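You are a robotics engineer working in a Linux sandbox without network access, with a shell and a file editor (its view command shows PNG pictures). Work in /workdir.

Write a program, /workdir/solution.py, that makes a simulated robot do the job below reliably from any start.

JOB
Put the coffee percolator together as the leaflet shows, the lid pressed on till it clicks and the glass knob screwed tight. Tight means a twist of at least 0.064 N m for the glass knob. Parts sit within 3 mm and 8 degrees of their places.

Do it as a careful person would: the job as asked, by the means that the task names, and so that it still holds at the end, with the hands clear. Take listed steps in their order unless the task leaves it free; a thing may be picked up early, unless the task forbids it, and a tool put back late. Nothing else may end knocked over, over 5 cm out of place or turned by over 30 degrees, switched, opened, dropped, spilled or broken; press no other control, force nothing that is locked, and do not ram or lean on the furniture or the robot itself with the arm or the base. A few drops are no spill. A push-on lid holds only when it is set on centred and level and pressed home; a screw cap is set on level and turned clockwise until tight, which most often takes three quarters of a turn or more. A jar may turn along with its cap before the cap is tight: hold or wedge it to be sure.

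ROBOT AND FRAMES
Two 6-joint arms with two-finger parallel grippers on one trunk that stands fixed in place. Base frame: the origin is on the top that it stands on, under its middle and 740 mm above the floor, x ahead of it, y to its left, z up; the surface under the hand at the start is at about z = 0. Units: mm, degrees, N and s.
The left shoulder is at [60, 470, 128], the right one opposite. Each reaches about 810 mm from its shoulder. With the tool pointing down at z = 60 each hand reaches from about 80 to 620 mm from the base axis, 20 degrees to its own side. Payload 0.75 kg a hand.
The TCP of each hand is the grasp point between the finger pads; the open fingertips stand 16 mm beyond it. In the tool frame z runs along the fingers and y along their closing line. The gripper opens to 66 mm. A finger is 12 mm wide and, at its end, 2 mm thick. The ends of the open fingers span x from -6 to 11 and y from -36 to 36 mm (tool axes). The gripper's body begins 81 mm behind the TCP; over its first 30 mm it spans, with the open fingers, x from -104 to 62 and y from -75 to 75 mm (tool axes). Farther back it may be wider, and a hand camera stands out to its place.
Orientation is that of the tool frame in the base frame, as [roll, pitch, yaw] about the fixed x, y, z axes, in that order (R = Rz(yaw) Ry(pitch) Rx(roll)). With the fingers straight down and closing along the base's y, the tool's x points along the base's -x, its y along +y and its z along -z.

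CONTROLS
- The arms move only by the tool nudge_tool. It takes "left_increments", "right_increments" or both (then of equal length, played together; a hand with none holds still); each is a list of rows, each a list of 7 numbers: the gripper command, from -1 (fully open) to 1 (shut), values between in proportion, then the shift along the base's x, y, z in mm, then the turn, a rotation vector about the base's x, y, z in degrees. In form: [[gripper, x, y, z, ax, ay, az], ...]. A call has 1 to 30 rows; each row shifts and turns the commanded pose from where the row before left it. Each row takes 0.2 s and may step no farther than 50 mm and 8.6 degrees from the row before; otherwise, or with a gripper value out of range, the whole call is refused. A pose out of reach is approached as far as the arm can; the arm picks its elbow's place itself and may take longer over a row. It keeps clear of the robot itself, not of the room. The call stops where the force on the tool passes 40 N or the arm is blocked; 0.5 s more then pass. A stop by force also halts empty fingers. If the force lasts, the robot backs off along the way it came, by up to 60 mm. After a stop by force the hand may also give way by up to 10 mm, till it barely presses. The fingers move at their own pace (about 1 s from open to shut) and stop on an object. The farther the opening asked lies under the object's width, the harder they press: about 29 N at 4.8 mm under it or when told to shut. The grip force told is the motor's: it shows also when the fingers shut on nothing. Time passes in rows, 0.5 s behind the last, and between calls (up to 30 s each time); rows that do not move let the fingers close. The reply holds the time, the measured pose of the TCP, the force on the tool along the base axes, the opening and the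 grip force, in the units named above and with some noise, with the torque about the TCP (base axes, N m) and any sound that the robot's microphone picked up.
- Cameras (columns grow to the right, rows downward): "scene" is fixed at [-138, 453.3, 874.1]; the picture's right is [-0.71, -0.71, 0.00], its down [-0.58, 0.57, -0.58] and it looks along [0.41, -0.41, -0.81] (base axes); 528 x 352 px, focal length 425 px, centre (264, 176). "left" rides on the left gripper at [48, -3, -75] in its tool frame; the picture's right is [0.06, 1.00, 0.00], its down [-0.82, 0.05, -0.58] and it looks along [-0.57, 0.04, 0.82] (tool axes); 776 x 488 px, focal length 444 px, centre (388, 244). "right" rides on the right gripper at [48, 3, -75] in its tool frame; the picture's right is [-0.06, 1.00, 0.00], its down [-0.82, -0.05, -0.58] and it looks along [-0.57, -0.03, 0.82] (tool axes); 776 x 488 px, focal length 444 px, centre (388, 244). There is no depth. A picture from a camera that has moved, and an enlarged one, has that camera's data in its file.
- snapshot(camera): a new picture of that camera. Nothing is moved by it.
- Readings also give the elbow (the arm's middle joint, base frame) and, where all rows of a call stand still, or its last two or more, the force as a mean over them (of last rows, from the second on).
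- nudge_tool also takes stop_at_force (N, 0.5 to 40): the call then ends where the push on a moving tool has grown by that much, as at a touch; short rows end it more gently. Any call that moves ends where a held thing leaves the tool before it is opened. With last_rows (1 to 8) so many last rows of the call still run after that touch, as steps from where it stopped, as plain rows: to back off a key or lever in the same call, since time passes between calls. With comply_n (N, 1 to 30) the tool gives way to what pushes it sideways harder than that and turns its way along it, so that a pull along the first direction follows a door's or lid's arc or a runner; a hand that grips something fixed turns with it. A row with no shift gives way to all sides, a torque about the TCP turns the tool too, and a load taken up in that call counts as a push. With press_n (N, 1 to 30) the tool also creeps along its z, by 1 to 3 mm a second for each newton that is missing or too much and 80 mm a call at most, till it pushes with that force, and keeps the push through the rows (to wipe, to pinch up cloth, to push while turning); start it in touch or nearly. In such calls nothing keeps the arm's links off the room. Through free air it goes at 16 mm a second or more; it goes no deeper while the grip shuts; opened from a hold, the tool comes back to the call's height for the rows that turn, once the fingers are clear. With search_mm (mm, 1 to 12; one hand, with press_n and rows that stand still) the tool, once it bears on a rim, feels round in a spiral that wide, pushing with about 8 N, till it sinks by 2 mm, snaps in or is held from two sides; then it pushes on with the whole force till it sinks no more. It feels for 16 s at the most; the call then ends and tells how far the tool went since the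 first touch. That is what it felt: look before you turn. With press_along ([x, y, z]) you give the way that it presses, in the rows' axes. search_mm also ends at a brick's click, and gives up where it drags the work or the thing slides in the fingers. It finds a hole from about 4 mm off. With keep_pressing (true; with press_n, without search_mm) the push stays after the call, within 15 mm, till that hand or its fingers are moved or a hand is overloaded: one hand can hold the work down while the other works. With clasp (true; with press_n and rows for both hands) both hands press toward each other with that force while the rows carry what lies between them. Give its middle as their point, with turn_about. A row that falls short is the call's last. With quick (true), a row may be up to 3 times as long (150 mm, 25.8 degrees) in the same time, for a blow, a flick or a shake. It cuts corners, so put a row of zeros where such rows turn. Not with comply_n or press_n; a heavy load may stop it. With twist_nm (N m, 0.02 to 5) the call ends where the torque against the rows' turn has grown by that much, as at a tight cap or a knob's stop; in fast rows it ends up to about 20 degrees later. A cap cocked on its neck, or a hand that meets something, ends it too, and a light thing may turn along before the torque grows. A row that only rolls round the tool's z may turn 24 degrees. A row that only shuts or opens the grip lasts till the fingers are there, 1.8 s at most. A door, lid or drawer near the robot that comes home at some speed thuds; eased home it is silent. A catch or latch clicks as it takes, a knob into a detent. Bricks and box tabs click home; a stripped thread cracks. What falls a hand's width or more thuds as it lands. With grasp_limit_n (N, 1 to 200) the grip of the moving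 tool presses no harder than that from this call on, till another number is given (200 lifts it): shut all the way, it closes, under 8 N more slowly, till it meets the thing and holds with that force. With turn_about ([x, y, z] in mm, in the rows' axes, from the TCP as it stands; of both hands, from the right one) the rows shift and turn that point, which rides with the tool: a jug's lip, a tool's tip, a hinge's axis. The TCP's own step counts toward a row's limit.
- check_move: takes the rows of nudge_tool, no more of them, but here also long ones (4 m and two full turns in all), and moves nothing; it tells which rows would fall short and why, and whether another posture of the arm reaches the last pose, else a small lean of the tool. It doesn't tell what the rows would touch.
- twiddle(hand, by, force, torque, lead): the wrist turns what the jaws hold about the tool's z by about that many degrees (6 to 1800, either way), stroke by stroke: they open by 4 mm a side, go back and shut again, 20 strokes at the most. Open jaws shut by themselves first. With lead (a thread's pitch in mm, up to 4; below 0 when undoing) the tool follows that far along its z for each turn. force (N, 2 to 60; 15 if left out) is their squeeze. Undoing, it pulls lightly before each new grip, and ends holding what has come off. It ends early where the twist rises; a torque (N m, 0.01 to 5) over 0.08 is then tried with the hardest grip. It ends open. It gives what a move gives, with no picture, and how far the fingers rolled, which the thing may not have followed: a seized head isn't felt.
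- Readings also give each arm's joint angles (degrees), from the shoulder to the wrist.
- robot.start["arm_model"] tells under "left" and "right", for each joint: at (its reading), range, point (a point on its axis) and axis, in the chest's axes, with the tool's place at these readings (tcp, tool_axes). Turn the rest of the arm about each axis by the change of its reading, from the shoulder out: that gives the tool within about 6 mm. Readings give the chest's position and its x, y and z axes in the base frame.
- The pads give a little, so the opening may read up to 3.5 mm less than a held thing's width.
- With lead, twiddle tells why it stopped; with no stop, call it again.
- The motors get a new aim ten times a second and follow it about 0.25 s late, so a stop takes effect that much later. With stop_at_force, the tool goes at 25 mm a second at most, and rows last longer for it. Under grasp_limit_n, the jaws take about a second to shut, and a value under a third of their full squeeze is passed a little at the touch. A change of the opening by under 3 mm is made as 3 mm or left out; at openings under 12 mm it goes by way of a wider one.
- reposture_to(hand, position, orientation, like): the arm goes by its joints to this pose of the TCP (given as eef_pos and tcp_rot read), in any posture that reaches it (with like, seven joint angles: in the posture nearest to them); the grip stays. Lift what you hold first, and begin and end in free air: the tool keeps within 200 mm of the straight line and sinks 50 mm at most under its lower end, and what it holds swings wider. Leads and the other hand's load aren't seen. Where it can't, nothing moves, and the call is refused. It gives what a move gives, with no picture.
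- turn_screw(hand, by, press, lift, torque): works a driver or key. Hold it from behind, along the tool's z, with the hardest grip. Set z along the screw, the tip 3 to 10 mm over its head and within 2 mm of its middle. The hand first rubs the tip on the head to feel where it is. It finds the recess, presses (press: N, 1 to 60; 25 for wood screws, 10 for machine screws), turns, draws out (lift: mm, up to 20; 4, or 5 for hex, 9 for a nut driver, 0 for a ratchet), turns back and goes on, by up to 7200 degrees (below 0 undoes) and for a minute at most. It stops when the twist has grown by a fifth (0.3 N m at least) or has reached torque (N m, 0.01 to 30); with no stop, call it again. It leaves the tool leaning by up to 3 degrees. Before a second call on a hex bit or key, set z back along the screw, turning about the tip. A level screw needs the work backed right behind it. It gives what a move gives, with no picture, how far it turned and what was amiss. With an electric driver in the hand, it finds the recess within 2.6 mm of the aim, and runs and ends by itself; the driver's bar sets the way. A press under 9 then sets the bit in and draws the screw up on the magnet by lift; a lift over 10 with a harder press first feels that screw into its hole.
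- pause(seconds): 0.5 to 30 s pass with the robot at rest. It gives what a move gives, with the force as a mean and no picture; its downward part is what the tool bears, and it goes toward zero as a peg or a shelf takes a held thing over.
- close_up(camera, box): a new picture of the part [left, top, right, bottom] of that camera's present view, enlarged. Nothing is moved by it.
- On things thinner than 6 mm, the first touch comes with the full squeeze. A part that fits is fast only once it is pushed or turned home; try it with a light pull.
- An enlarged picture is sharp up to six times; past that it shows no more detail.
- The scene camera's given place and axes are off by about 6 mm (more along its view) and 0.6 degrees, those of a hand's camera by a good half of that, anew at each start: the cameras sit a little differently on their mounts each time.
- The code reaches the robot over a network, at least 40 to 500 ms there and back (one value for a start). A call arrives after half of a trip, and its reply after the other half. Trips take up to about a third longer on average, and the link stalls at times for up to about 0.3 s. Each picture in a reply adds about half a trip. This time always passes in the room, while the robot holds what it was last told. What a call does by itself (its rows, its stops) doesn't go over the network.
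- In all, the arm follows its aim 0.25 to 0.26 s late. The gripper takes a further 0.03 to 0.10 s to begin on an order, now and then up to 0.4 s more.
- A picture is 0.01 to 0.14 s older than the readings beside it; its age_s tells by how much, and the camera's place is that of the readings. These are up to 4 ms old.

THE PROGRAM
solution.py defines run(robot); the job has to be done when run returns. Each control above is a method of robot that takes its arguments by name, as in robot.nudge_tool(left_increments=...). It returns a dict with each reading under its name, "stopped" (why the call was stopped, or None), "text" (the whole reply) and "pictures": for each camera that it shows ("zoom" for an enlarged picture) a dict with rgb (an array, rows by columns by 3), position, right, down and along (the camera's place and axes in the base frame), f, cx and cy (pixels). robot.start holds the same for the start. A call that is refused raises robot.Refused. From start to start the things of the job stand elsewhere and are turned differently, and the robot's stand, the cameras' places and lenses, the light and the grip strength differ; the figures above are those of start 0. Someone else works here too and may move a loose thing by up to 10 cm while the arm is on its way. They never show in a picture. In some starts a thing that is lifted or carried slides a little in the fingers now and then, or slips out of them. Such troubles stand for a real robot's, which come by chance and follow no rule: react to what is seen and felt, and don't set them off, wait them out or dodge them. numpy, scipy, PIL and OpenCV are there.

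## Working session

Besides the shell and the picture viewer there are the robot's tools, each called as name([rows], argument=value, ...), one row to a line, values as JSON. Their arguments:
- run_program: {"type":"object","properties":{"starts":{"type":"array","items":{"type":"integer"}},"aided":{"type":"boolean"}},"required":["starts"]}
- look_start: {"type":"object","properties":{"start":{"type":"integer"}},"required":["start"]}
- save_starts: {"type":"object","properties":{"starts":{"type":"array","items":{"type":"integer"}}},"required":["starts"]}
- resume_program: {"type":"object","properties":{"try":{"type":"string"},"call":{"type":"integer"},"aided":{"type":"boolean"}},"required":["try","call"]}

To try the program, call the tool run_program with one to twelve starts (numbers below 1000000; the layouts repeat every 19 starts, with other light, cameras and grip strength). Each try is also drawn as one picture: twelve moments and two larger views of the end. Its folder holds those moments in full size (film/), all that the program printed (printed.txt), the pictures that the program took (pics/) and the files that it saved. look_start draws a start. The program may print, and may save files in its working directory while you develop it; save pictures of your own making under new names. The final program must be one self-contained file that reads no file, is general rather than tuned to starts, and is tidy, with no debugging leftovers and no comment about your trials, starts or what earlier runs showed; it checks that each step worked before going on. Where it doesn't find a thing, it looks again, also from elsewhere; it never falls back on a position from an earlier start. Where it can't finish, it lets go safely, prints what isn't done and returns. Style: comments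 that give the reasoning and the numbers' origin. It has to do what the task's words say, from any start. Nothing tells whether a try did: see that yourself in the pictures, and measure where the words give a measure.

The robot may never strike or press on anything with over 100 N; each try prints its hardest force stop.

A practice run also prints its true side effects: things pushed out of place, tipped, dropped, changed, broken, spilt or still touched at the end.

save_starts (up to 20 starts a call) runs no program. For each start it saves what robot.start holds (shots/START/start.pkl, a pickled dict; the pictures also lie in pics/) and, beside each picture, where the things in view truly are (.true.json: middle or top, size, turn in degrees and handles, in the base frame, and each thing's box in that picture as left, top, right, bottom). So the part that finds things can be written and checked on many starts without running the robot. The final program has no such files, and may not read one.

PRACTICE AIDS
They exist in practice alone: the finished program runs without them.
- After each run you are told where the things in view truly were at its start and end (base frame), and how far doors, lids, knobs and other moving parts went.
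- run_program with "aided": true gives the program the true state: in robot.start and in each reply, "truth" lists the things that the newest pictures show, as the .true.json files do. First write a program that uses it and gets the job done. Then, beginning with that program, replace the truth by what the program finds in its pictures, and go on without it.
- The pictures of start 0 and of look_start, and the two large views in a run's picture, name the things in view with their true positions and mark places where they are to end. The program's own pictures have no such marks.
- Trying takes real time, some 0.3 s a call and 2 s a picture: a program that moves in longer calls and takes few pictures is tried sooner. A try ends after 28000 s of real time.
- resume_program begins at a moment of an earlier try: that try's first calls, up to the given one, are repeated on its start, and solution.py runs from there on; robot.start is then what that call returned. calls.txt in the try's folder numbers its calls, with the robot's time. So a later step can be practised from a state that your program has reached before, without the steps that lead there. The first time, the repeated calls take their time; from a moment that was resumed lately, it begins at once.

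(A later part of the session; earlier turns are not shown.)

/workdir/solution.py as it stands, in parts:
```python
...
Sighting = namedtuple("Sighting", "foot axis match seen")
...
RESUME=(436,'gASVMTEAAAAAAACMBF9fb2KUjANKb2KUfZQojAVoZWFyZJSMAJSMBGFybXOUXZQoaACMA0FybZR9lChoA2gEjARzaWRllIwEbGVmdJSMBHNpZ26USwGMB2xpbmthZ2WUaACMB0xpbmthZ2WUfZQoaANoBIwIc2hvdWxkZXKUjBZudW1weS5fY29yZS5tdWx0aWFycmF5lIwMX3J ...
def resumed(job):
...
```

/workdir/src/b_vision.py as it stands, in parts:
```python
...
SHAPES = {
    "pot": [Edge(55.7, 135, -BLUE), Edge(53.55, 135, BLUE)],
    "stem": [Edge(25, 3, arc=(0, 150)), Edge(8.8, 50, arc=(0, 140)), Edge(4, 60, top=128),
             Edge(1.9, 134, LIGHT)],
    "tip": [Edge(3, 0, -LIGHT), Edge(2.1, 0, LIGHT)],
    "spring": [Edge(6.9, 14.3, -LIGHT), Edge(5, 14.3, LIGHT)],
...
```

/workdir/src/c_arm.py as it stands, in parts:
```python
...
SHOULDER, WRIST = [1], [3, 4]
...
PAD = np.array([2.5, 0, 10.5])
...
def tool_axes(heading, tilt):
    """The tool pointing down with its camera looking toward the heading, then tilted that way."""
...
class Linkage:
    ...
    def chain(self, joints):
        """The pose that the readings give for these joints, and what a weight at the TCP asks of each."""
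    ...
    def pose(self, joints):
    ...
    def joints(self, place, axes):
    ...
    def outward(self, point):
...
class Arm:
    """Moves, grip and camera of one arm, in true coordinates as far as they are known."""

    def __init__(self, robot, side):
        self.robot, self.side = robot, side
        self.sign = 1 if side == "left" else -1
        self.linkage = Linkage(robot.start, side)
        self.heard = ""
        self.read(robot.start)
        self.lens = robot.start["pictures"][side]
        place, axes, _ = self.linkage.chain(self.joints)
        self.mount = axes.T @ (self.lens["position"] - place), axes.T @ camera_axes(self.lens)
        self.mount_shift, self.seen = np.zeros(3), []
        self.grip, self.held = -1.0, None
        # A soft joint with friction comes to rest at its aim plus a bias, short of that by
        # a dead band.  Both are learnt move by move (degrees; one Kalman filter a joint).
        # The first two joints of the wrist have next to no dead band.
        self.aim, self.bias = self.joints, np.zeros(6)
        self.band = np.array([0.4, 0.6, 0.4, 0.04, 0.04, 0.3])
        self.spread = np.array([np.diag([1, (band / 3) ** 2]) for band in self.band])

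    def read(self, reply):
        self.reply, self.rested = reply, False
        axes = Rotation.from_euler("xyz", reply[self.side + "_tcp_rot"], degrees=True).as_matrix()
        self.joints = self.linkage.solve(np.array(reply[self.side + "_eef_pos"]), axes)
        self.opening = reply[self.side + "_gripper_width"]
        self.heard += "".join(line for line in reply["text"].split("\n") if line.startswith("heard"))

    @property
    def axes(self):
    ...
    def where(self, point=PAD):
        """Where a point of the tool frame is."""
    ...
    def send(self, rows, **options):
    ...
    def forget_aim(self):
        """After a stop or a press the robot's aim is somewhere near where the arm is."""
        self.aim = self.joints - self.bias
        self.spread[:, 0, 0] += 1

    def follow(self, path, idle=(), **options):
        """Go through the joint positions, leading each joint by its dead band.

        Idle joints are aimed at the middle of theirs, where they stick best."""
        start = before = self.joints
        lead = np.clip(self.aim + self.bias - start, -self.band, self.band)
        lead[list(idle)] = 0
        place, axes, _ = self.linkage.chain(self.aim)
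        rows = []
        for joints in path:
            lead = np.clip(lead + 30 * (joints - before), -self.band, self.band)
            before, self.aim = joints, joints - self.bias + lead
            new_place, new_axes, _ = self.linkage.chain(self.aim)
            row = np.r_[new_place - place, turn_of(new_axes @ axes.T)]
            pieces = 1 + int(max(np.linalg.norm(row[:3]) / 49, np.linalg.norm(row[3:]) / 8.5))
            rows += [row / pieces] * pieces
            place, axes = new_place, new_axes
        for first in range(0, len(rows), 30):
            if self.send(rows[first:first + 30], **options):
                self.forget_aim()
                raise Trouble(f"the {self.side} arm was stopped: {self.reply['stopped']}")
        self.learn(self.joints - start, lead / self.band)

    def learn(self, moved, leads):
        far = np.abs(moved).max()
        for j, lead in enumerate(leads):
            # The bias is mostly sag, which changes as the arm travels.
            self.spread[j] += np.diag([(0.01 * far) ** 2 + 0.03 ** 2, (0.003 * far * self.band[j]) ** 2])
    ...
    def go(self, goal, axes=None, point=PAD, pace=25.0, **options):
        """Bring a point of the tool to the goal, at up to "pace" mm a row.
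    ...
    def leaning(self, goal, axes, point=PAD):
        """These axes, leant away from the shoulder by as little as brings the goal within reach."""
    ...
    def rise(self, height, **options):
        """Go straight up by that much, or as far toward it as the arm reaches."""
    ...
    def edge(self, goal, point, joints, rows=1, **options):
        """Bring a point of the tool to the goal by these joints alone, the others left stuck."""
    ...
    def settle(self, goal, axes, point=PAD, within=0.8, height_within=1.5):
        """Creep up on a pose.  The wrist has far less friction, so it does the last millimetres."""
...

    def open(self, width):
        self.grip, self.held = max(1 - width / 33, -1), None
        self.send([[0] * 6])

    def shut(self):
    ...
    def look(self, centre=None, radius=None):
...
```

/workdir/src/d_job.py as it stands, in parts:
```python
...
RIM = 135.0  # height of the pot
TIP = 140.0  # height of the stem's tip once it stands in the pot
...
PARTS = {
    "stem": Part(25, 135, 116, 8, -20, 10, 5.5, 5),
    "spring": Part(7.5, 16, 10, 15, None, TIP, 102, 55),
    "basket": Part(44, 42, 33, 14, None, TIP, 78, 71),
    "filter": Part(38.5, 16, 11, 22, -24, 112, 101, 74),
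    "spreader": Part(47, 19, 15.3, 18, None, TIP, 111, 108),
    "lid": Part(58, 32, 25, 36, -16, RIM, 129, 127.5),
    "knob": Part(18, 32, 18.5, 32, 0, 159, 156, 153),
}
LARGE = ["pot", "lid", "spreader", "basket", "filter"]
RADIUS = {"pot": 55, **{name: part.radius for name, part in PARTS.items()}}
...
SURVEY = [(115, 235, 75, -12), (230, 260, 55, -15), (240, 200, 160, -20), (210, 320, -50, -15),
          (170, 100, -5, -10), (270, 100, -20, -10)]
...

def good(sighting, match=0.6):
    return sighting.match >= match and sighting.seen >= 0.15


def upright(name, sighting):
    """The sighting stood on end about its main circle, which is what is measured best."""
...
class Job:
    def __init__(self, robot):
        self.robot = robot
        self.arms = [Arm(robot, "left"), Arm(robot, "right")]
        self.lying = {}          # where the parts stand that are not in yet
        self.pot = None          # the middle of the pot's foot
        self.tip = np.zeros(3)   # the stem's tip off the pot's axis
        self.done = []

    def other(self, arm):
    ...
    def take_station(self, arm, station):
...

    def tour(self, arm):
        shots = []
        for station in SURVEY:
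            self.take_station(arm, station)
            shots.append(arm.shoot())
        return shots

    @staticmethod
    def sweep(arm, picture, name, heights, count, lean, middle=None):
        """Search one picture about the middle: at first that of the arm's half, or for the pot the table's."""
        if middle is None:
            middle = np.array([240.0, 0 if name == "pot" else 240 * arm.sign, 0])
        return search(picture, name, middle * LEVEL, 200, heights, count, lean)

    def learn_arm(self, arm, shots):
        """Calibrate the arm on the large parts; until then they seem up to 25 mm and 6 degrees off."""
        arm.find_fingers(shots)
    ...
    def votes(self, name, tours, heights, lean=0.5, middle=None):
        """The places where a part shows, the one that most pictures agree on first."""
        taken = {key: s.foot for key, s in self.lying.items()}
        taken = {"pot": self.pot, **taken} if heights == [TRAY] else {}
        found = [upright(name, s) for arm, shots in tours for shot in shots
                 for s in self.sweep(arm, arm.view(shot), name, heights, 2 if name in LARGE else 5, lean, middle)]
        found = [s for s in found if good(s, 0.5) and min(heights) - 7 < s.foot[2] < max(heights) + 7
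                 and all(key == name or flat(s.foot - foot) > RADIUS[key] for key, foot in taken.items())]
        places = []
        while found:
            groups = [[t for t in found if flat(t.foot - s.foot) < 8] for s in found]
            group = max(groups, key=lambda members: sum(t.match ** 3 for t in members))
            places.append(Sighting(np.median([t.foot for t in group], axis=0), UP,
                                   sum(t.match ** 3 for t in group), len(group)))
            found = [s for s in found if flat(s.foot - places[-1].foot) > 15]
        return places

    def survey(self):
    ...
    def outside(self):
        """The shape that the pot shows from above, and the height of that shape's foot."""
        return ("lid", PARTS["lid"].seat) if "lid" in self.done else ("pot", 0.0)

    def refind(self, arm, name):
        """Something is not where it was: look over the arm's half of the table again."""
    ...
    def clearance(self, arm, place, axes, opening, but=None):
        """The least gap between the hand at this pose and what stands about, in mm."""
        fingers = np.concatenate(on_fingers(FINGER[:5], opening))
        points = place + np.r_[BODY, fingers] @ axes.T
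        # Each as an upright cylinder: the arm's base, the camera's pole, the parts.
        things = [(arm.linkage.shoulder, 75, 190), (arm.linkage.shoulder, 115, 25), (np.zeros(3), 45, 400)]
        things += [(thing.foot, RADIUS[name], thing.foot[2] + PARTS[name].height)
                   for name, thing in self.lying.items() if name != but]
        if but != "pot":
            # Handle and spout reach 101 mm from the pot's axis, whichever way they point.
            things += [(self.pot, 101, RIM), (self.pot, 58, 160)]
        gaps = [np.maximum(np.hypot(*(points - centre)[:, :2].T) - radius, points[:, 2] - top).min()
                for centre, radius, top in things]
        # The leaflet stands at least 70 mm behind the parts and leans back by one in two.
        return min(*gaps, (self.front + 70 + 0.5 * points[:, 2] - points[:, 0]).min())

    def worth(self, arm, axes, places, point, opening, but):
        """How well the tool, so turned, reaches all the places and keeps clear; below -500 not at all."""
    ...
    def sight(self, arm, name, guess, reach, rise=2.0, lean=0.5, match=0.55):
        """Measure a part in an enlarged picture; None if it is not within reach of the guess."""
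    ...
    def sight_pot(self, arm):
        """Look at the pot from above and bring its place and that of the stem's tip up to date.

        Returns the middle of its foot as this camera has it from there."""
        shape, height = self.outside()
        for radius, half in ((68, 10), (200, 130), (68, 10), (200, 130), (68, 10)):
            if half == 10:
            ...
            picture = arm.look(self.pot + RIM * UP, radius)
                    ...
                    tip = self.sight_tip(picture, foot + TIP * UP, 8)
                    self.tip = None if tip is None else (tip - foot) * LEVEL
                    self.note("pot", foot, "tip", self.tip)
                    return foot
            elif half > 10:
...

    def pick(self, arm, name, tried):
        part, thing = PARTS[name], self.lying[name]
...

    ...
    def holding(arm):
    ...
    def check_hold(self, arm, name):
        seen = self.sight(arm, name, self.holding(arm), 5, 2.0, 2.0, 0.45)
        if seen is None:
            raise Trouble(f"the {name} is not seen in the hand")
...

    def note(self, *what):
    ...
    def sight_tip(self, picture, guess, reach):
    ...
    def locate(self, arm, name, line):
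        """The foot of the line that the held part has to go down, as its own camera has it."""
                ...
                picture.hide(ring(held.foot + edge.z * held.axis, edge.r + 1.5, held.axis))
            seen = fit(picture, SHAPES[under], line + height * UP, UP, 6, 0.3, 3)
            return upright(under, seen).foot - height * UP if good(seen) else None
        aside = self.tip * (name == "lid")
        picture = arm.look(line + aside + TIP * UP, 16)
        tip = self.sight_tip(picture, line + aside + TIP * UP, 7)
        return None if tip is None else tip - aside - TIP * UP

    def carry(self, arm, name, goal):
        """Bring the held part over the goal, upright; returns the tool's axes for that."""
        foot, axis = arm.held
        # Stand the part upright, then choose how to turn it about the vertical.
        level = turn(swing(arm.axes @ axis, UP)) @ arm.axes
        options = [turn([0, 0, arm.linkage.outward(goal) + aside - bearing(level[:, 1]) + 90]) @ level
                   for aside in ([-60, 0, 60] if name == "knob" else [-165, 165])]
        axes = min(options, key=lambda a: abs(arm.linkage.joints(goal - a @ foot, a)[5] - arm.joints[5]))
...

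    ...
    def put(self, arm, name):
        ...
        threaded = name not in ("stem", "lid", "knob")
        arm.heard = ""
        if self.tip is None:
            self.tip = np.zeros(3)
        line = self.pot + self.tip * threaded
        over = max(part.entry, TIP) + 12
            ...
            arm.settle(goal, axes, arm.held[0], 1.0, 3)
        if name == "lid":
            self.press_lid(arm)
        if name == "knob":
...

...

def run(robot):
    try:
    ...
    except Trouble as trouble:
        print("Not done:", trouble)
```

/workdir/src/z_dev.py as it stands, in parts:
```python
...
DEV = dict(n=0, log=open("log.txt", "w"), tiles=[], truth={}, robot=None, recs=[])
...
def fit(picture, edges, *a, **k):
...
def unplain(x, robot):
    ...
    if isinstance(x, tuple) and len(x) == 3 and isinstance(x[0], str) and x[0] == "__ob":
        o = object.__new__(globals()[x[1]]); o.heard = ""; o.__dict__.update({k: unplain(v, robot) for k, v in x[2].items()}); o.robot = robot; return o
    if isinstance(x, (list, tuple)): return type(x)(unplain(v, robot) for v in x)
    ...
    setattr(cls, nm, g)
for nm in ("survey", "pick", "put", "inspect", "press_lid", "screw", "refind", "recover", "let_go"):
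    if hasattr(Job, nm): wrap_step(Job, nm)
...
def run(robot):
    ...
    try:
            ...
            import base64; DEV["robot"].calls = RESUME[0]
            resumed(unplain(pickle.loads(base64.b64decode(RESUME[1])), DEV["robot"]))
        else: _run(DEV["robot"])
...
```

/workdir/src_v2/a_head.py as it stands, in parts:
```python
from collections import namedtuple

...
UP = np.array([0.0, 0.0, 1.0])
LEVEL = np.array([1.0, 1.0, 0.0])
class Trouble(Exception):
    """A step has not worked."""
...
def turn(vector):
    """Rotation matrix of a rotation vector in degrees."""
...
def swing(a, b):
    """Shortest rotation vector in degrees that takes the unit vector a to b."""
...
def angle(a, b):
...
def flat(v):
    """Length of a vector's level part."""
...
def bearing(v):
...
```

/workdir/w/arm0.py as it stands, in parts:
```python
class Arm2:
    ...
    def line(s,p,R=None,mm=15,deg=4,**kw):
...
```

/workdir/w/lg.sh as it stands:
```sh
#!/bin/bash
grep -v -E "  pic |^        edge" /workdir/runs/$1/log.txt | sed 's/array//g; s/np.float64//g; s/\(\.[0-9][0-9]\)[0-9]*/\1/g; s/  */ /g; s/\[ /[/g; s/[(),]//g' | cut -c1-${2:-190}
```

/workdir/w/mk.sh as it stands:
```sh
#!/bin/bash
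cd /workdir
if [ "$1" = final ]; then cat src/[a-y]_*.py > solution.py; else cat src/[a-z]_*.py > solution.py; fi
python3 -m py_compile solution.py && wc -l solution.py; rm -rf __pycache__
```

```bash
cd /workdir; python3 - <<'E'
p='src/c_arm.py'; s=open(p).read()
s=s.replace('''    def __init__(self, robot, side):
        self.robot, self.side = robot, side
''','''    def __init__(self, robot, side, sounds):
        self.robot, self.side, self.sounds = robot, side, sounds
''')
s=s.replace('''        self.heard = ""
''','')
s=s.replace('''        self.heard += "".join(line for line in reply["text"].split("\\n") if line.startswith("heard"))
''','''        self.sounds += re.findall("snap|click|pop|crack", "".join(re.findall("heard.*", reply["text"])))
''')
s=s.replace('''        self.aim, self.bias = self.joints, np.zeros(6)
''','''        self.aim, self.bias, self.aim_known = self.joints, np.zeros(6), True
''')
s=s.replace('''        self.aim = self.joints - self.bias
        self.spread[:, 0, 0] += 1
''','''        self.aim, self.aim_known = self.joints - self.bias, False
''')
s=s.replace('''        self.learn(self.joints - start, lead / self.band)

    def learn(self, moved, leads):
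        far = np.abs(moved).max()
        for j, lead in enumerate(leads):
''','''        if self.aim_known:
            self.learn(self.joints - start, lead / self.band)
        else:
            # The first move after a touch leads into free air, which shows where the aim is.
            self.aim, self.aim_known = self.joints - self.bias + lead, True

    def learn(self, moved, leads):
        far = np.abs(moved).max()
        for j, lead in enumerate(leads):
            if lead == 0 and abs(moved[j]) > 0.2:
                lead = np.sign(moved[j])  # An idle joint that slid has stopped at its band's edge.
''')
s=s.replace('''    def open(self, width):
''','''    def press(self, force, roll=0.0):
        """Push down, rolling the tool clockwise; returns the twist that is read against that.

        The tool gives way sideways: soft joints would else turn the push into a shove."""
        count = max(2, int(roll / 6)) if roll else 7
        row = [0, 0, 0, *self.linkage.chain(self.joints)[1][:, 2] * roll / count]
        self.send([row] * count, press_n=force, press_along=[0, 0, -1], comply_n=2,
                  **({"twist_nm": 0.3} if roll else {}))
        self.forget_aim()
        return self.reply[self.side + "_torque"][2]

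    def open(self, width):
''')
open(p,'w').write(s)

p='src/a_head.py'; s=open(p).read()
s=s.replace('from collections import namedtuple','import re\nfrom collections import namedtuple')
open(p,'w').write(s)

p='src/d_job.py'; s=open(p).read()
s=s.replace('''        self.arms = [Arm(robot, "left"), Arm(robot, "right")]
''','''        self.sounds = []
        self.arms = [Arm(robot, side, self.sounds) for side in ("left", "right")]
''')
s=s.replace('''        self.done = []
''','''        self.on_pot = set()      # the parts that have been put in or on
        self.drag = [0.1]        # the twists read while the knob turned
        self.tight = False
''')
s=s.replace('if "lid" in self.done else','if "lid" in self.on_pot else')
s=s.replace('''        taken = {key: s.foot for key, s in self.lying.items()}
''','''        taken = {key: s.foot for key, s in self.lying.items() if key not in self.on_pot}
''')
s=s.replace('for name, thing in self.lying.items() if name != but]','for name, thing in self.lying.items() if name != but and name not in self.on_pot]')
s=s.replace('''        if but != "pot":
            # Handle and spout reach 101 mm from the pot's axis, whichever way they point.
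            things += [(self.pot, 101, RIM), (self.pot, 58, 160)]
''','''        # Handle and spout reach 101 mm from the pot's axis, whichever way they point.
        things += [(self.pot, 101, RIM), (self.pot, 58, 160)]
''')
s=s.replace('''                    self.tip = None if tip is None else (tip - foot) * LEVEL
                    self.note("pot", foot, "tip", self.tip)
''','''                    if tip is not None and "knob" not in self.on_pot:
                        self.tip = (tip - foot) * LEVEL
                    self.note("pot", foot, "tip", None if tip is None else tip - foot)
''')
s=s.replace('159, 156, 153)','159, 157, 153.3)')

a=s.index('    def pick'); b=s.index('    @staticmethod\n    def holding')
s=s[:a]+'''    def measure(self, arm, name, thing, reach):
        """Measure a part that is about to be taken."""
        thing = self.sight(arm, name, thing, reach, 3.0, 5.0 if name == "knob" else 0.7)
        if thing is None:
            raise Trouble(f"the {name} is not where it was")
        return thing

    def grasp(self, arm, name, thing, axes):
        """Come down on a part in two stages, measuring it at each, and shut the fingers on it."""
        part, pad = PARTS[name], pad_for(name)
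        above = thing.foot + part.hold * thing.axis + (part.height - part.hold + 25) * UP
        arm.go(above, arm.leaning(above, axes, pad), pad, pace=12)
        thing = self.measure(arm, name, thing, 6)
        arm.open(opening_for(name))
        arm.go(thing.foot + part.hold * thing.axis, axes, pad, pace=12)
        arm.settle(thing.foot + part.hold * thing.axis, axes, pad, 1.5)
        thing = self.measure(arm, name, thing, 4)
        arm.settle(thing.foot + part.hold * thing.axis, axes, pad, 0.9, 0.9)
        place, axes = arm.linkage.pose(arm.joints)
        arm.shut()
        # The pads give, so the opening reads up to 3.5 mm under the part's width.
        if not part.width - 4.5 < arm.opening < part.width + 1.5:
            raise Trouble(f"the grip on the {name} is {arm.opening} mm wide")
        arm.held = (axes.T @ (thing.foot - place)) * [1, 0, 1], axes.T @ thing.axis
        return thing

    def pick(self, arm, name, tried):
        """Take a part off the table, with the hand turned otherwise than in the tries before."""
        part, thing, pad = PARTS[name], self.lying[name], pad_for(name)
        high = max(160 - part.hold, 65) * UP
        eye = arm.mount[0] + arm.mount_shift - PAD
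        tilt = -bearing([-eye[2], eye[0]]) if part.tilt is None else part.tilt

        def hover_over(thing):
            grip = thing.foot + part.hold * thing.axis
            options = [turn(swing(UP, thing.axis)) @ tool_axes(arm.linkage.outward(grip) + aside, tilt)
                       for aside in range(-165, 166, 15)]
            worths = [self.worth(arm, axes, [grip, grip + high], pad, opening_for(name), name)
                      - 15 * any(abs(axes[:, 1] @ old[:, 1]) > 0.8 for old in tried)
                      + 5 * (axes[:, 1] @ arm.axes[:, 1] > 0.99) for axes in options]
            if max(worths) < -500:
                raise Trouble(f"the {name} is out of reach")
            self.note("heading", np.argmax(worths) * 15 - 165, max(worths))
            arm.go(grip + high, options[np.argmax(worths)], pad)
            return options[np.argmax(worths)]

        arm.open(66)
        hover_over(thing)
        # Only from here can it be told how the part leans.
        thing = self.lying[name] = self.measure(arm, name, thing, 15)
        axes = hover_over(thing)
        self.lying[name] = self.grasp(arm, name, thing, axes)
        tried.append(axes)
        arm.rise(high[2])
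        self.check_hold(arm, name)

'''+s[b:]

s=s.replace('''        seen = self.sight(arm, name, self.holding(arm), 5, 2.0, 2.0, 0.45)
''','''        seen = (self.sight(arm, name, self.holding(arm), 5, 2.0, 2.0, 0.5)
                or self.sight(arm, name, self.holding(arm), 12, 8.0, 12.0, 0.4))
''')
s=s.replace('''        options = [turn([0, 0, arm.linkage.outward(goal) + aside - bearing(level[:, 1]) + 90]) @ level
                   for aside in ([-60, 0, 60] if name == "knob" else [-165, 165])]''','''        options = [turn([0, 0, arm.linkage.outward(goal) + aside - bearing(level[:, 1]) + 90]) @ level
                   for aside in ([WOUND] if name == "knob" else [-165, 165])]''')
s=s.replace('''        arm.heard = ""
        if self.tip is None:
            self.tip = np.zeros(3)
''','')
s=s.replace('''def good(sighting''','''def pad_for(name):
    """The knob has to sit on the axis that the wrist rolls about."""
    return PAD * [name != "knob", 1, 1]


def opening_for(name):
    return PARTS[name].width + (14 if name == "spring" else 26)


def good(sighting''')
s=s.replace('''LARGE = [''','''PITCH = 3.0  # of the knob's thread
WOUND = 160  # the camera's turn from looking outward at which the wrist can roll furthest clockwise
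LARGE = [''')

a=s.index('        if name == "lid":\n            self.press_lid'); b=s.index('def run(robot)')
s=s[:a]+'''        self.on_pot.add(name)
        self.fasten(arm, name, arm.where(arm.held[0])[2] - line[2])

    def clicked(self):
        """The lid snaps as it goes home, and pops if it comes off again."""
        return [sound for sound in ["pop"] + self.sounds if sound != "crack"][-1] != "pop"

    def fasten(self, arm, name, height):
        """Press the lid home or screw the knob down from this height, and let go of the part."""
        if name in ("lid", "knob"):
            # A lid takes up to about 25 N; no more is used than it needs.
            for force in (10, 16, 22, 30):
                if not self.clicked():
                    arm.press(force)
                    self.note("pressed", force, arm.where(arm.held[0]), arm.reply[arm.side + "_wrist_force"])
            if name == "knob":
                self.tight = self.screw(arm, (height - PARTS[name].seat) / PITCH * 360)
            # Without this the hand would fall by the joints' give as it opens.
            arm.press(1)
        arm.open(PARTS[name].width + 9)
        arm.rise(max(175 - arm.where()[2], 35), pace=12)
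        arm.open(66)

    def screw(self, arm, left):
        """One stroke of the wrist toward the thread's end, so many degrees off; True if it is met.

        Pressing wedges the pot on the table, so that it takes over 0.3 N m to turn it along."""
        force = 12 if left > 20 else 20
        foot, axis = arm.held
        # A knob that has shifted in the fingers is only started, and then gripped anew.
        end = 165 if flat(foot + PARTS["knob"].hold * axis) < 1.5 and flat(axis) < 0.05 else arm.joints[5] + 60
        arm.press(force)
        left = max(left, 0)
        while left > -25 and arm.joints[5] < min(end, 165) - 4:
            before = arm.joints[5]
            twist = arm.press(force, min(30 if left > 70 else 5, end - before))
            left -= max(arm.joints[5] - before, 3)
            self.note("rolled", round(left), twist, arm.reply[arm.side + "_torque"], arm.where(foot))
            # The wrist's own friction scatters by 0.05 N m, so 0.064 is sure only well above that.
            if twist > np.median(self.drag) + 0.19:
                return True
            self.drag.append(twist)
        return False

    def inspect(self, arm, name):
        """Look from above whether the part is seated and fast; a loose lid or knob is worked on."""
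        part = PARTS[name]
        seat = self.sight_pot(arm) + part.seat * UP
        seen = self.sight(arm, name, Sighting(seat, UP, 0, 0), 5, 5.0, 2.0, 0.45)
        self.note(name, "seated", seen and (seen.foot - seat, angle(seen.axis, UP), seen.match), self.sounds, self.tight)
        if seen is None or angle(seen.axis, UP) > 6 or seen.foot[2] - seat[2] > (6 if name == "knob" else 4):
            self.on_pot.discard(name)
            raise Trouble(f"the {name} is not in its seat")
        high = seen.foot[2] - seat[2]
        if name not in ("lid", "knob") or self.clicked() and (name == "lid" or self.tight and high < 0.7):
            return True
        arm.open(66)
        self.grasp(arm, name, upright(name, seen), tool_axes(arm.linkage.outward(seat) + WOUND, part.tilt))
        self.fasten(arm, name, part.seat + high)
        return False

    # -- when something goes wrong

    def set_down(self, arm, name, axes):
        """Put the held part back as it stood; the tool was so turned when it took it."""
        (foot, axis), thing = arm.held, self.lying[name]
        axes = turn(swing(axes @ axis, thing.axis)) @ axes
        above = thing.foot * LEVEL + max(arm.where(foot)[2], 70) * UP
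        arm.go(above, arm.leaning(above, axes, foot), foot)
        arm.go(thing.foot + 15 * UP, axes, foot, pace=15)
        arm.settle(thing.foot + 15 * UP, axes, foot, 2, 3)
        arm.edge(thing.foot, foot, SHOULDER + WRIST, 6)
        arm.open(opening_for(name))
        arm.rise(200 - arm.where()[2], pace=15)

    def get_clear(self, arm, name):
        """Draw the hand straight up; an empty one is opened."""
        if arm.held is not None and arm.opening < PARTS[name].width - 4.5:
            # Lost over the pot, the part may well have slid down into its place.
            if flat(arm.where(arm.held[0]) - self.pot) < 20:
                self.on_pot.add(name)
            arm.held = None
        if arm.held is None or name in self.on_pot:
            arm.open(max(arm.opening, PARTS[name].width + 9))
        arm.rise(200 - arm.where()[2] if arm.held is None else 175 - arm.where(arm.held[0])[2], pace=12)

    def recover(self, arm, name):
        """Get clear, and look anew for whatever may have moved."""
        self.get_clear(arm, name)
        if arm.held is not None:
            # What is held blinds the hand's camera, so it makes way for the other one.
            foot, place = arm.held[0], np.array([220.0, 260 * arm.sign, 175])
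            back = turn([0, 0, arm.linkage.outward(place) - arm.linkage.outward(arm.where(foot))])
            arm.go(place, back @ arm.axes, foot)
            self.sight_pot(self.other(arm))
            self.take_station(self.other(arm), SURVEY[0])
            return
        arm.open(66)
        if name not in self.on_pot and not (self.refind(arm, name) or self.refind(self.other(arm), name)):
            raise Trouble(f"the {name} is not to be found")

    def step(self, name):
        """Fit one part, in up to ten goes."""
        tried, arm, failures = [], self.arms[0], 0
        if name not in self.lying:
            self.recover(arm, name)
        for _ in range(10):
            try:
                if name not in self.on_pot:
                    if arm.held is None:
                        arm, failures = self.arms[int(self.lying[name].foot[1] < self.pot[1])], 0
                        self.pick(arm, name, tried)
                    self.put(arm, name)
                if self.inspect(arm, name):
                    self.take_station(arm, SURVEY[0])
                    return
            except Trouble as trouble:
                print(f"Trying again, since {trouble}.")
                failures += 1
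                self.recover(arm, name)
                if arm.held is not None and failures > 1:
                    self.set_down(arm, name, tried[-1])
        raise Trouble(f"the {name} could not be fitted")

    def run(self):
        self.survey()
        self.front = max(thing.foot[0] for thing in self.lying.values())
        for name in PARTS:
            self.step(name)


'''+s[b:]
open(p,'w').write(s)

p='src/z_dev.py'; s=open(p).read()
s=s.replace('("survey", "pick", "put", "inspect", "press_lid", "screw", "refind", "recover", "let_go")','("survey", "pick", "put", "inspect", "fasten", "refind", "recover", "set_down")')
s=s.replace('o.heard = ""; ','')
s=s.replace('''            resumed(unplain(pickle.loads(base64.b64decode(RESUME[1])), DEV["robot"]))''','''            job = unplain(pickle.loads(base64.b64decode(RESUME[1])), DEV["robot"])
            for a in job.arms: a.sounds = job.sounds
            resumed(job)''')
open(p,'w').write(s)
E
w/mk.sh; python3 -m pyflakes solution.py 2>/dev/null | head; sed -n '/    def put/,/    def clicked/p' src/d_job.py
```

```text
1318 solution.py
    def put(self, arm, name):
        part = PARTS[name]
        threaded = name not in ("stem", "lid", "knob")
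        line = self.pot + self.tip * threaded
        over = max(part.entry, TIP) + 12
        axes = self.carry(arm, name, line + (over + 8) * UP)
        line, axes = self.hover(arm, name, line, axes, over, 2)
        depth = max(part.entry - 9, part.release)
        for _ in range(5):
            line, axes = self.hover(arm, name, line, axes, part.entry + 6, 0.8)
            arm.edge(line + depth * UP, arm.held[0], SHOULDER + WRIST, 6)
            miss = arm.where(arm.held[0]) - line - depth * UP
            self.note(name, "entered", miss, arm.reply[arm.side + "_wrist_force"])
            if name != "stem":
                self.check_hold(arm, name)
                seen = self.locate(arm, name, line)
                self.note(name, "line", seen, None if seen is None else arm.where(arm.held[0]) - seen - depth * UP)
            if miss[2] < 4 or not threaded:
                break
        else:
            raise Trouble(f"the {name} doesn't go in")
        if threaded:
            # The stem has 3 mm of play in its well, and goes with the part: leave it in the middle.
            goal = line - self.tip + part.release * UP
            arm.go(goal, axes, arm.held[0], pace=5, stop_at_force=18)
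            self.note(name, "down", arm.where(arm.held[0]) - goal, arm.reply[arm.side + "_wrist_force"])
            arm.settle(goal, axes, arm.held[0], 1.0, 3)
        self.on_pot.add(name)
        self.fasten(arm, name, arm.where(arm.held[0])[2] - line[2])

    def clicked(self):
```

```bash
cd /workdir; python3 - <<'E'
p='src/d_job.py'; s=open(p).read()
a=s.index('            miss = arm.where(arm.held[0]) - line - depth * UP\n'); b=s.index('        else:\n            raise Trouble(f"the {name} doesn\'t go in")')
s=s[:a]+'''            self.note(name, "entered", arm.where(arm.held[0]) - line - depth * UP, arm.reply[arm.side + "_wrist_force"])
            # A part that has caught on an edge stays high, or is pushed back in the fingers.
            if name != "stem":
                self.check_hold(arm, name)
            if name == "knob":
                line = self.locate(arm, name, line)
            miss = arm.where(arm.held[0]) - line - depth * UP
            self.note(name, "miss", miss)
            if miss[2] < 4 and (name != "knob" or flat(miss) < 0.9):
                break
'''+s[b:]
s=s.replace('''            seen = fit(picture, SHAPES[under], line + height * UP, UP, 6, 0.3, 3)
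            return upright(under, seen).foot - height * UP if good(seen) else None
        aside = self.tip * (name == "lid")
        picture = arm.look(line + aside + TIP * UP, 16)
        tip = self.sight_tip(picture, line + aside + TIP * UP, 7)
        return None if tip is None else tip - aside - TIP * UP
''','''            seen = fit(picture, SHAPES[under], line + height * UP, UP, 6, 0.3, 3)
            if good(seen):
                return upright(under, seen).foot - height * UP
        else:
            aside = self.tip * (name == "lid")
            picture = arm.look(line + aside + TIP * UP, 16)
            tip = self.sight_tip(picture, line + aside + TIP * UP, 7)
            if tip is not None:
                return tip - aside - TIP * UP
        raise Trouble(f"the place for the {name} is not where it was")
''')
s=s.replace('''            seen = self.locate(arm, name, line)
            self.note(name, "line", seen, None if seen is None else arm.where(arm.held[0]) - seen - height * UP)
            if seen is None:
                raise Trouble(f"the place for the {name} is not where it was")
            line = seen
''','''            line = self.locate(arm, name, line)
            self.note(name, "line", line, arm.where(arm.held[0]) - line - height * UP)
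''')
s=s.replace('TIP, 111, 108)','TIP, 112, 109.5)')
s=s.replace('''        print("Not done:", trouble)''','''        print("Not done:", trouble)
    else:
        print("Done.")''')
open(p,'w').write(s)
E
w/mk.sh
```

```text
1323 solution.py
```

run_program(starts=[3,4,6,7])

```text
start 3: the program ran to its end; ended at 1182 s after 789 calls; force stops 1, the hardest at 42 N; side effects: none; picture: runs/022_start3/film.png
truly, at the start (base frame, mm): percolator pot middle [189.0, 12.0, 68.0], turned 23.0 degrees; pump stem middle [278.0, 207.0, 73.0], turned -90.0 degrees; coil spring middle [132.0, 195.0, 13.0], turned 25.0 degrees; coffee basket middle [98.0, -175.0, 26.0], turned -94.0 degrees; mesh filter middle [115.0, 267.0, 13.0], turned 171.0 degrees; water spreader middle [228.0, 295.0, 15.0], turned -90.0 degrees; percolator lid middle [228.0, -180.0, 21.0], turned -80.0 degrees; glass knob middle [154.0, -333.0, 16.0], turned 143.0 degrees; percolator leaflet middle [465.0, 143.0, 133.0], turned -87.0 degrees; pump tray middle [193.0, 257.0, 7.0], turned -90.0 degrees; basket tray middle [169.0, -212.0, 6.0], turned -94.0 degrees
truly, at the end (base frame, mm): percolator pot middle [187.0, 22.0, 68.0], turned 21.0 degrees; coffee basket middle [180.0, 20.0, 93.0], turned -106.0 degrees; percolator lid middle [181.0, 20.0, 143.0], turned -66.0 degrees; glass knob middle [181.0, 20.0, 171.0], turned -12.0 degrees; pump tray middle [193.0, 257.0, 7.0], turned -90.0 degrees; percolator leaflet middle [465.0, 143.0, 133.0], turned -87.0 degrees
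Trying again, since the right arm was stopped: stopped in row 6 (right hand): the held thing left the tool; the commanded pose is now the measured one.
Trying again, since the right arm was stopped: stopped in row 5 (right hand): the force on the tool passed its limit at 42 N (the readings are from after the stop); the commanded pose is now the measured one.
Trying again, since the right arm was stopped: stopped in row 14 (right hand): the arm was blocked; the commanded pose is now the measured one.
Trying again, since the right arm was stopped: stopped in row 19 (right hand): the arm was blocked; the commanded pose is now the measured one.
Trying again, since the pot is not to be seen.
Trying again, since the right arm was stopped: stopped in row 10 (right hand): the arm was blocked; the commanded pose is now the measured one.
Trying again, since the right arm was stopped: stopped in row 7 (right hand): the arm was blocked; the commanded pose is now the measured one.
Trying again, since the right arm was stopped: stopped in row 13 (right hand): the arm was blocked; the commanded pose is now the measured one.
Trying again, since the right arm was stopped: stopped in row 9 (right hand): the arm was blocked; the commanded pose is now the measured one.
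Not done: the knob could not be fitted

start 4: the program ran to its end; ended at 1282 s after 688 calls; force stops 2, the hardest at 48 N; side effects: none; picture: runs/022_start4/film.png
truly, at the start (base frame, mm): percolator pot middle [302.0, -22.0, 68.0], turned -19.0 degrees; pump stem middle [381.0, 212.0, 73.0], turned -92.0 degrees; coil spring middle [248.0, 219.0, 13.0], turned 0.0 degrees; coffee basket middle [206.0, -208.0, 26.0], turned 98.0 degrees; mesh filter middle [224.0, 299.0, 13.0], turned -92.0 degrees; water spreader middle [334.0, 302.0, 15.0], turned -92.0 degrees; percolator lid middle [337.0, -198.0, 21.0], turned 103.0 degrees; glass knob middle [233.0, -336.0, 18.0], turned 25.0 degrees; pump tray middle [297.0, 265.0, 7.0], turned -92.0 degrees; basket tray middle [294.0, -224.0, 6.0], turned -88.0 degrees; percolator leaflet middle [572.0, 0.0, 133.0], turned -92.0 degrees
truly, at the end (base frame, mm): percolator pot middle [423.0, 81.0, 68.0], turned -63.0 degrees; coffee basket middle [418.0, 86.0, 93.0], turned 132.0 degrees; percolator lid middle [420.0, 87.0, 143.0], turned 49.0 degrees; glass knob middle [420.0, 87.0, 170.0], turned -89.0 degrees; pump tray middle [297.0, 265.0, 7.0], turned -92.0 degrees
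Trying again, since the knob is not where it was.
Trying again, since the right arm was stopped: stopped in row 8 (right hand): the force on the tool passed its limit at 41 N (the readings are from after the stop); the commanded pose is now the measured one.
Trying again, since the right arm was stopped: stopped in row 11 (right hand): the force on the tool passed its limit at 48 N (the readings are from after the stop); the commanded pose is now the measured one.
Trying again, since the right arm was stopped: stopped in row 8 (right hand): the arm was blocked; the commanded pose is now the measured one.
Not done: the right arm was stopped: stopped in row 3 (right hand): the arm was blocked; the commanded pose is now the measured one

start 6: the program ran to its end; ended at 1129 s after 621 calls; force stops 2, the hardest at 63 N; side effects: perc right is still touched; picture: runs/022_start6/film.png
truly, at the start (base frame, mm): percolator pot middle [256.0, 5.0, 68.0], turned -148.0 degrees; pump stem middle [331.0, 225.0, 73.0], turned -87.0 degrees; coffee basket middle [188.0, -223.0, 26.0], turned -88.0 degrees; mesh filter middle [170.0, 226.0, 13.0], turned 119.0 degrees; water spreader middle [276.0, 310.0, 15.0], turned -87.0 degrees; percolator lid middle [325.0, -250.0, 21.0], turned -88.0 degrees; percolator leaflet middle [529.0, -23.0, 133.0], turned -93.0 degrees; basket tray middle [263.0, -253.0, 6.0], turned -88.0 degrees; pump tray middle [243.0, 270.0, 7.0], turned -87.0 degrees
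truly, at the end (base frame, mm): percolator pot middle [258.0, 11.0, 68.0], turned -149.0 degrees; coffee basket middle [263.0, 13.0, 93.0], turned 172.0 degrees; percolator lid middle [264.0, 14.0, 143.0], turned -60.0 degrees; glass knob middle [264.0, 14.0, 171.0], turned 52.0 degrees; basket tray middle [285.0, -235.0, 6.0], turned -88.0 degrees; pump tray middle [243.0, 270.0, 7.0], turned -87.0 degrees; percolator leaflet middle [529.0, -23.0, 133.0], turned -93.0 degrees
Trying again, since the knob is not where it was.
Trying again, since the right arm was stopped: stopped in row 16 (right hand): the arm was blocked; the commanded pose is now the measured one.
Trying again, since the right arm was stopped: stopped in row 9 (right hand): the arm was blocked; the commanded pose is now the measured one.
Trying again, since the right arm was stopped: stopped in row 3 (right hand): the arm was blocked; the commanded pose is now the measured one.
Trying again, since the right arm was stopped: stopped in row 6 (right hand): the arm was blocked (forearm on something outside); the commanded pose is now the measured one.
Trying again, since the right arm was stopped: stopped in row 2 (right hand): the arm was blocked (forearm on something outside); the commanded pose is now the measured one.
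Trying again, since the right arm was stopped: stopped in row 2 (right hand): the arm was blocked (forearm on something outside); the commanded pose is now the measured one.
Trying again, since the right arm was stopped: stopped in row 3 (right hand): the arm was blocked (forearm on something outside); the commanded pose is now the measured one.
Trying again, since the right arm was stopped: stopped in row 11 (right hand): the force on the tool passed its limit at 60 N (the readings are from after the stop); the commanded pose is now the measured one.
Trying again, since the right arm was stopped: stopped in row 2 (right hand): the force on the tool passed its limit at 63 N (the readings are from after the stop); the commanded pose is now the measured one.
Not done: the knob could not be fitted

start 7: the program ran to its end; ended at 840 s after 503 calls; force stops 0; side effects: none; picture: runs/022_start7/film.png
truly, at the start (base frame, mm): percolator pot middle [208.0, -52.0, 68.0], turned -91.0 degrees; pump stem middle [330.0, 152.0, 73.0], turned -89.0 degrees; coffee basket middle [172.0, -238.0, 26.0], turned -90.0 degrees; mesh filter middle [167.0, 174.0, 13.0], turned -18.0 degrees; water spreader middle [278.0, 238.0, 15.0], turned -89.0 degrees; percolator lid middle [320.0, -254.0, 21.0], turned 2.0 degrees; glass knob middle [302.0, -388.0, 16.0], turned -109.0 degrees; pump tray middle [244.0, 200.0, 7.0], turned -89.0 degrees; percolator leaflet middle [530.0, -60.0, 133.0], turned -95.0 degrees; basket tray middle [245.0, -270.0, 6.0], turned -90.0 degrees
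truly, at the end (base frame, mm): percolator pot middle [209.0, -46.0, 68.0], turned -93.0 degrees; pump stem middle [209.0, -39.0, 72.0], turned 109.0 degrees; coffee basket middle [209.0, -39.0, 93.0], turned -78.0 degrees; mesh filter middle [209.0, -39.0, 83.0], turned 81.0 degrees; water spreader middle [209.0, -39.0, 119.0], turned -174.0 degrees; percolator lid middle [209.0, -39.0, 143.0], turned 33.0 degrees; glass knob middle [209.0, -39.0, 169.0], turned -72.0 degrees; pump tray middle [244.0, 200.0, 7.0], turned -89.0 degrees; basket tray middle [245.0, -270.0, 6.0], turned -90.0 degrees
Trying again, since the spreader is not seen in the hand.
Done.
```

```bash
cd /workdir; for r in 022_start3 022_start4 022_start6; do echo "#### $r"; w/lg.sh $r 150 | sed -n '/== put knob/,$p' | grep -v rolled | head -34; done
```

```text
#### 022_start3
== put knob call 372 t 544.0 632.3 cpu 40
 sight knob None pad [189.58 8.96 188.01] w 28.9
 sight knob [188.42 7.78 158.77] [-0.21 0.02 -10.51] [-0.25 -0.89] 0.96 pad [189.58 8.96 188.01] w 28.9
 knob line [187.48 5.36 -0.77] [0.94 2.41 -11.46]
 sight knob [187.51 5.65 162.9 ] [-0.17 -0.47 -1.01] [-0.26 -1.15] 0.95 pad [188.88 7.08 193.49] w 28.7
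 knob line [187.87 6.35 -0.71] [-0.36 -0.7 -1.39]
 knob entered [1.17 0.7 4.47] [-0.9 -2.2 -0.8]
 sight knob [189.04 7.06 160.77] [0.01 0.01 0.02] [-0.59 -1.28] 0.94 pad [190.25 8.46 191.36] w 28.7
 knob miss [1.15 0.52 4.44]
 sight knob [188.26 6.31 164.81] [-0.01 -0.01 -0.03] [-0.07 -0.06] 0.95 pad [189.72 8.34 195.38] w 28.7
 knob line [187.84 6.41 -0.6 ] [0.42 -0.1 0.4 ]
 >> 401 nudge_tool stopped in row 6 right hand: the held thing left the tool; the commanded pose is now the measured one stopped in row 6 right hand: 
!! put knob the right arm was stopped: stopped in row 6 right hand: the held thing left the tool; the commanded pose is now the measured one
== recover knob call 401 t 544.0 671.1 cpu 41
== inspect knob call 404 t 544.0 674.9 cpu 41
 pot [188.42 7.15 -0.77] tip None
 sight knob [188.47 7.13 157. ] [0.05 -0.02 4.47] [0.11 -0.03] 0.92 pad [180.06 -26.27 245.66] w 65.9
 knob seated [0.05 -0.02 4.47] 0.11 0.91 ['snap'] False
 sight knob [187.72 6.7  156.86] [-0.78 -0.42 -0.14] [0.02 0.04] 0.9 pad [189.07 12.52 209.13] w 65.9
 sight knob [187.79 6.59 157. ] [0.07 -0.1  0.14] [0.23 -0.1 ] 0.93 pad [190.2 8.79 173.76] w 58.0
== fasten knob call 420 t 544.0 693.0 cpu 42
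== inspect knob call 436 t 544.0 719.0 cpu 42
 pot [188.22 6.06 -1.59] tip None
 sight knob [188.34 6.1  153.82] [0.12 0.04 2.1 ] [0.09 -0.06] 0.96 pad [177.18 -23.17 245.52] w 65.9
 knob seated [0.12 0.04 2.1 ] 0.10 0.95 ['snap'] False
 sight knob [188.98 6.51 153.95] [0.62 0.43 0.14] [0.58 0.22] 0.91 pad [178.78 -16.71 216.91] w 65.9
 >> 457 nudge_tool stopped in row 5 right hand: the force on the tool passed its limit at 42 N the readings are from after the stop; the commanded pos
!! inspect knob the right arm was stopped: stopped in row 5 right hand: the force on the tool passed its limit at 42 N the readings are from after the
== recover knob call 457 t 544.0 752.7 cpu 42
 >> 458 nudge_tool None stops so far: 1 the hardest at 42 N
 >> 459 nudge_tool None stops so far: 1 the hardest at 42 N
== inspect knob call 459 t 544.0 754.6 cpu 42
 >> 460 nudge_tool None stops so far: 1 the hardest at 42 N
 >> 461 nudge_tool None stops so far: 1 the hardest at 42 N
#### 022_start4
== put knob call 372 t 600.3 708.4 cpu 40
 sight knob [292.94 -17.59 170.87] [-0.02 0.07 -0.1 ] [-0.41 -0.71] 0.94 pad [295.94 -14.59 190.68] w 31.9
 knob line [291.53 -19.16 -0.75] [1.41 1.57 0.63]
 sight knob [291.22 -19.69 164.2 ] [-0.  -0.02 -0.34] [0.18 0.22] 0.98 pad [294.42 -16.37 183.97] w 31.9
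 knob line [291.52 -19.22 -0.87] [-0.3 -0.47 0.07]
 knob entered [-0.08 -1.68 1.08] [-2.3 -5.5 1.4]
 sight knob [291.6  -20.62 157.1 ] [0.16 0.28 -0.11] [-0.08 0.3 ] 0.98 pad [294.67 -17.3 176.94] w 31.9
 knob miss [0.03 0.13 0.77]
== fasten knob call 391 t 600.3 745.8 cpu 41
== inspect knob call 398 t 600.3 759.7 cpu 41
 pot [292.67 -20.17 -0.95] tip None
 sight knob [292.68 -20.12 156.34] [0.02 0.05 3.99] [0.  0.07] 0.92 pad [273.18 -50.44 248.46] w 66.0
 knob seated [0.02 0.05 3.99] 0.06 0.91 ['snap'] False
 sight knob [291.58 -20.96 156.4 ] [-1.1  -0.85 0.05] [0.08 0.27] 0.94 pad [296.58 -16.83 206.84] w 66.0
 sight knob [291.66 -20.55 156.31] [0.08 0.4  -0.09] [0.14 0.18] 0.93 pad [292.73 -18.87 173.81] w 58.1
== fasten knob call 413 t 600.3 781.7 cpu 41
== inspect knob call 429 t 600.3 810.4 cpu 41
 pot [292.14 -20.25 -0.9 ] tip None
 sight knob [292.2  -20.19 153.51] [0.06 0.07 1.11] [0.07 -0.01] 0.86 pad [275.56 -47.31 245.94] w 66.0
 knob seated [0.06 0.07 1.11] 0.07 0.85 ['snap'] False
 sight knob [292.41 -20.49 153.27] [0.19 -0.3  -0.24] [0.26 0.33] 0.94 pad [263.44 -61.89 220.84] w 66.0
 sight knob None pad [188.63 -302.26 34.23] w 58.1
!! inspect knob the knob is not where it was
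== recover knob call 456 t 600.3 874.5 cpu 42
== inspect knob call 459 t 600.3 878.6 cpu 42
== refind pot call 464 t 600.3 882.1 cpu 44
 >> 468 nudge_tool stopped in row 8 right hand: the force on the tool passed its limit at 41 N the readings are from after the stop; the commanded pos
!! refind pot the right arm was stopped: stopped in row 8 right hand: the force on the tool passed its limit at 41 N the readings are from after the s
!! inspect knob the right arm was stopped: stopped in row 8 right hand: the force on the tool passed its limit at 41 N the readings are from after the
== recover knob call 468 t 600.3 891.8 cpu 44
 >> 469 nudge_tool None stops so far: 1 the hardest at 41 N
 >> 470 nudge_tool None stops so far: 1 the hardest at 41 N
 >> 471 nudge_tool None stops so far: 1 the hardest at 41 N
 >> 472 nudge_tool None stops so far: 1 the hardest at 41 N
#### 022_start6
== put knob call 393 t 561.9 744.6 cpu 44
 sight knob [270.25 11.63 172.65] [-0.35 0.49 -0.15] [0.14 -0.61] 0.96 pad [271.99 13.49 191.26] w 32.1
 knob line [269.66 10.38 -0.63] [0.59 1.25 2.28]
 sight knob [270.51 10.87 165.89] [0.13 0.33 -0.01] [0.45 0.34] 0.96 pad [272.34 13.03 184.48] w 32.1
 knob line [269.89 9.73 -0.69] [0.62 1.14 1.57]
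 knob entered [-0.1 -0.17 0.83] [0.7 1.4 5.5]
 sight knob [270.01 9.82 157.02] [0.22 0.27 -0.12] [-0.16 0.12] 0.95 pad [271.77 12.08 175.67] w 32.1
 knob miss [-0.11 0.03 0.74]
== fasten knob call 408 t 561.9 774.0 cpu 44
== inspect knob call 424 t 561.9 804.6 cpu 44
 pot [269.11 14.22 -0.74] tip None
 sight knob [269.11 14.29 154.36] [0.  0.08 1.8 ] [-0.32 -0.66] 0.92 pad [256.95 -15.96 240.38] w 66.0
 knob seated [0.  0.08 1.8 ] 0.73 0.91 ['snap'] False
 sight knob [269.4  14.54 154.31] [0.34 0.36 -0.04] [0.27 -0.01] 0.92 pad [245.73 -24.75 210.21] w 66.0
 >> 453 nudge_tool None the right wrist leant on something up to 28 N
 >> 454 nudge_tool None the right wrist leant on something up to 10 N
 >> 487 nudge_tool stopped in row 16 right hand: the arm was blocked; the commanded pose is now the measured one the right forearm leant on something 
!! inspect knob the right arm was stopped: stopped in row 16 right hand: the arm was blocked; the commanded pose is now the measured one
== recover knob call 487 t 561.9 936.6 cpu 45
 >> 488 nudge_tool None stops so far: 1
 >> 489 nudge_tool None stops so far: 1
 >> 490 nudge_tool None stops so far: 1
 >> 491 nudge_tool None stops so far: 1
 >> 492 nudge_tool None stops so far: 1
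 >> 493 nudge_tool None stops so far: 1
 >> 494 nudge_tool None stops so far: 1
 >> 495 nudge_tool None stops so far: 1
 >> 496 nudge_tool None stops so far: 1
 >> 497 nudge_tool None stops so far: 1
== inspect knob call 497 t 561.9 955.7 cpu 45
 >> 498 nudge_tool None stops so far: 1
 >> 499 nudge_tool None stops so far: 1
 >> 500 nudge_tool None stops so far: 1
 >> 501 nudge_tool None stops so far: 1
```

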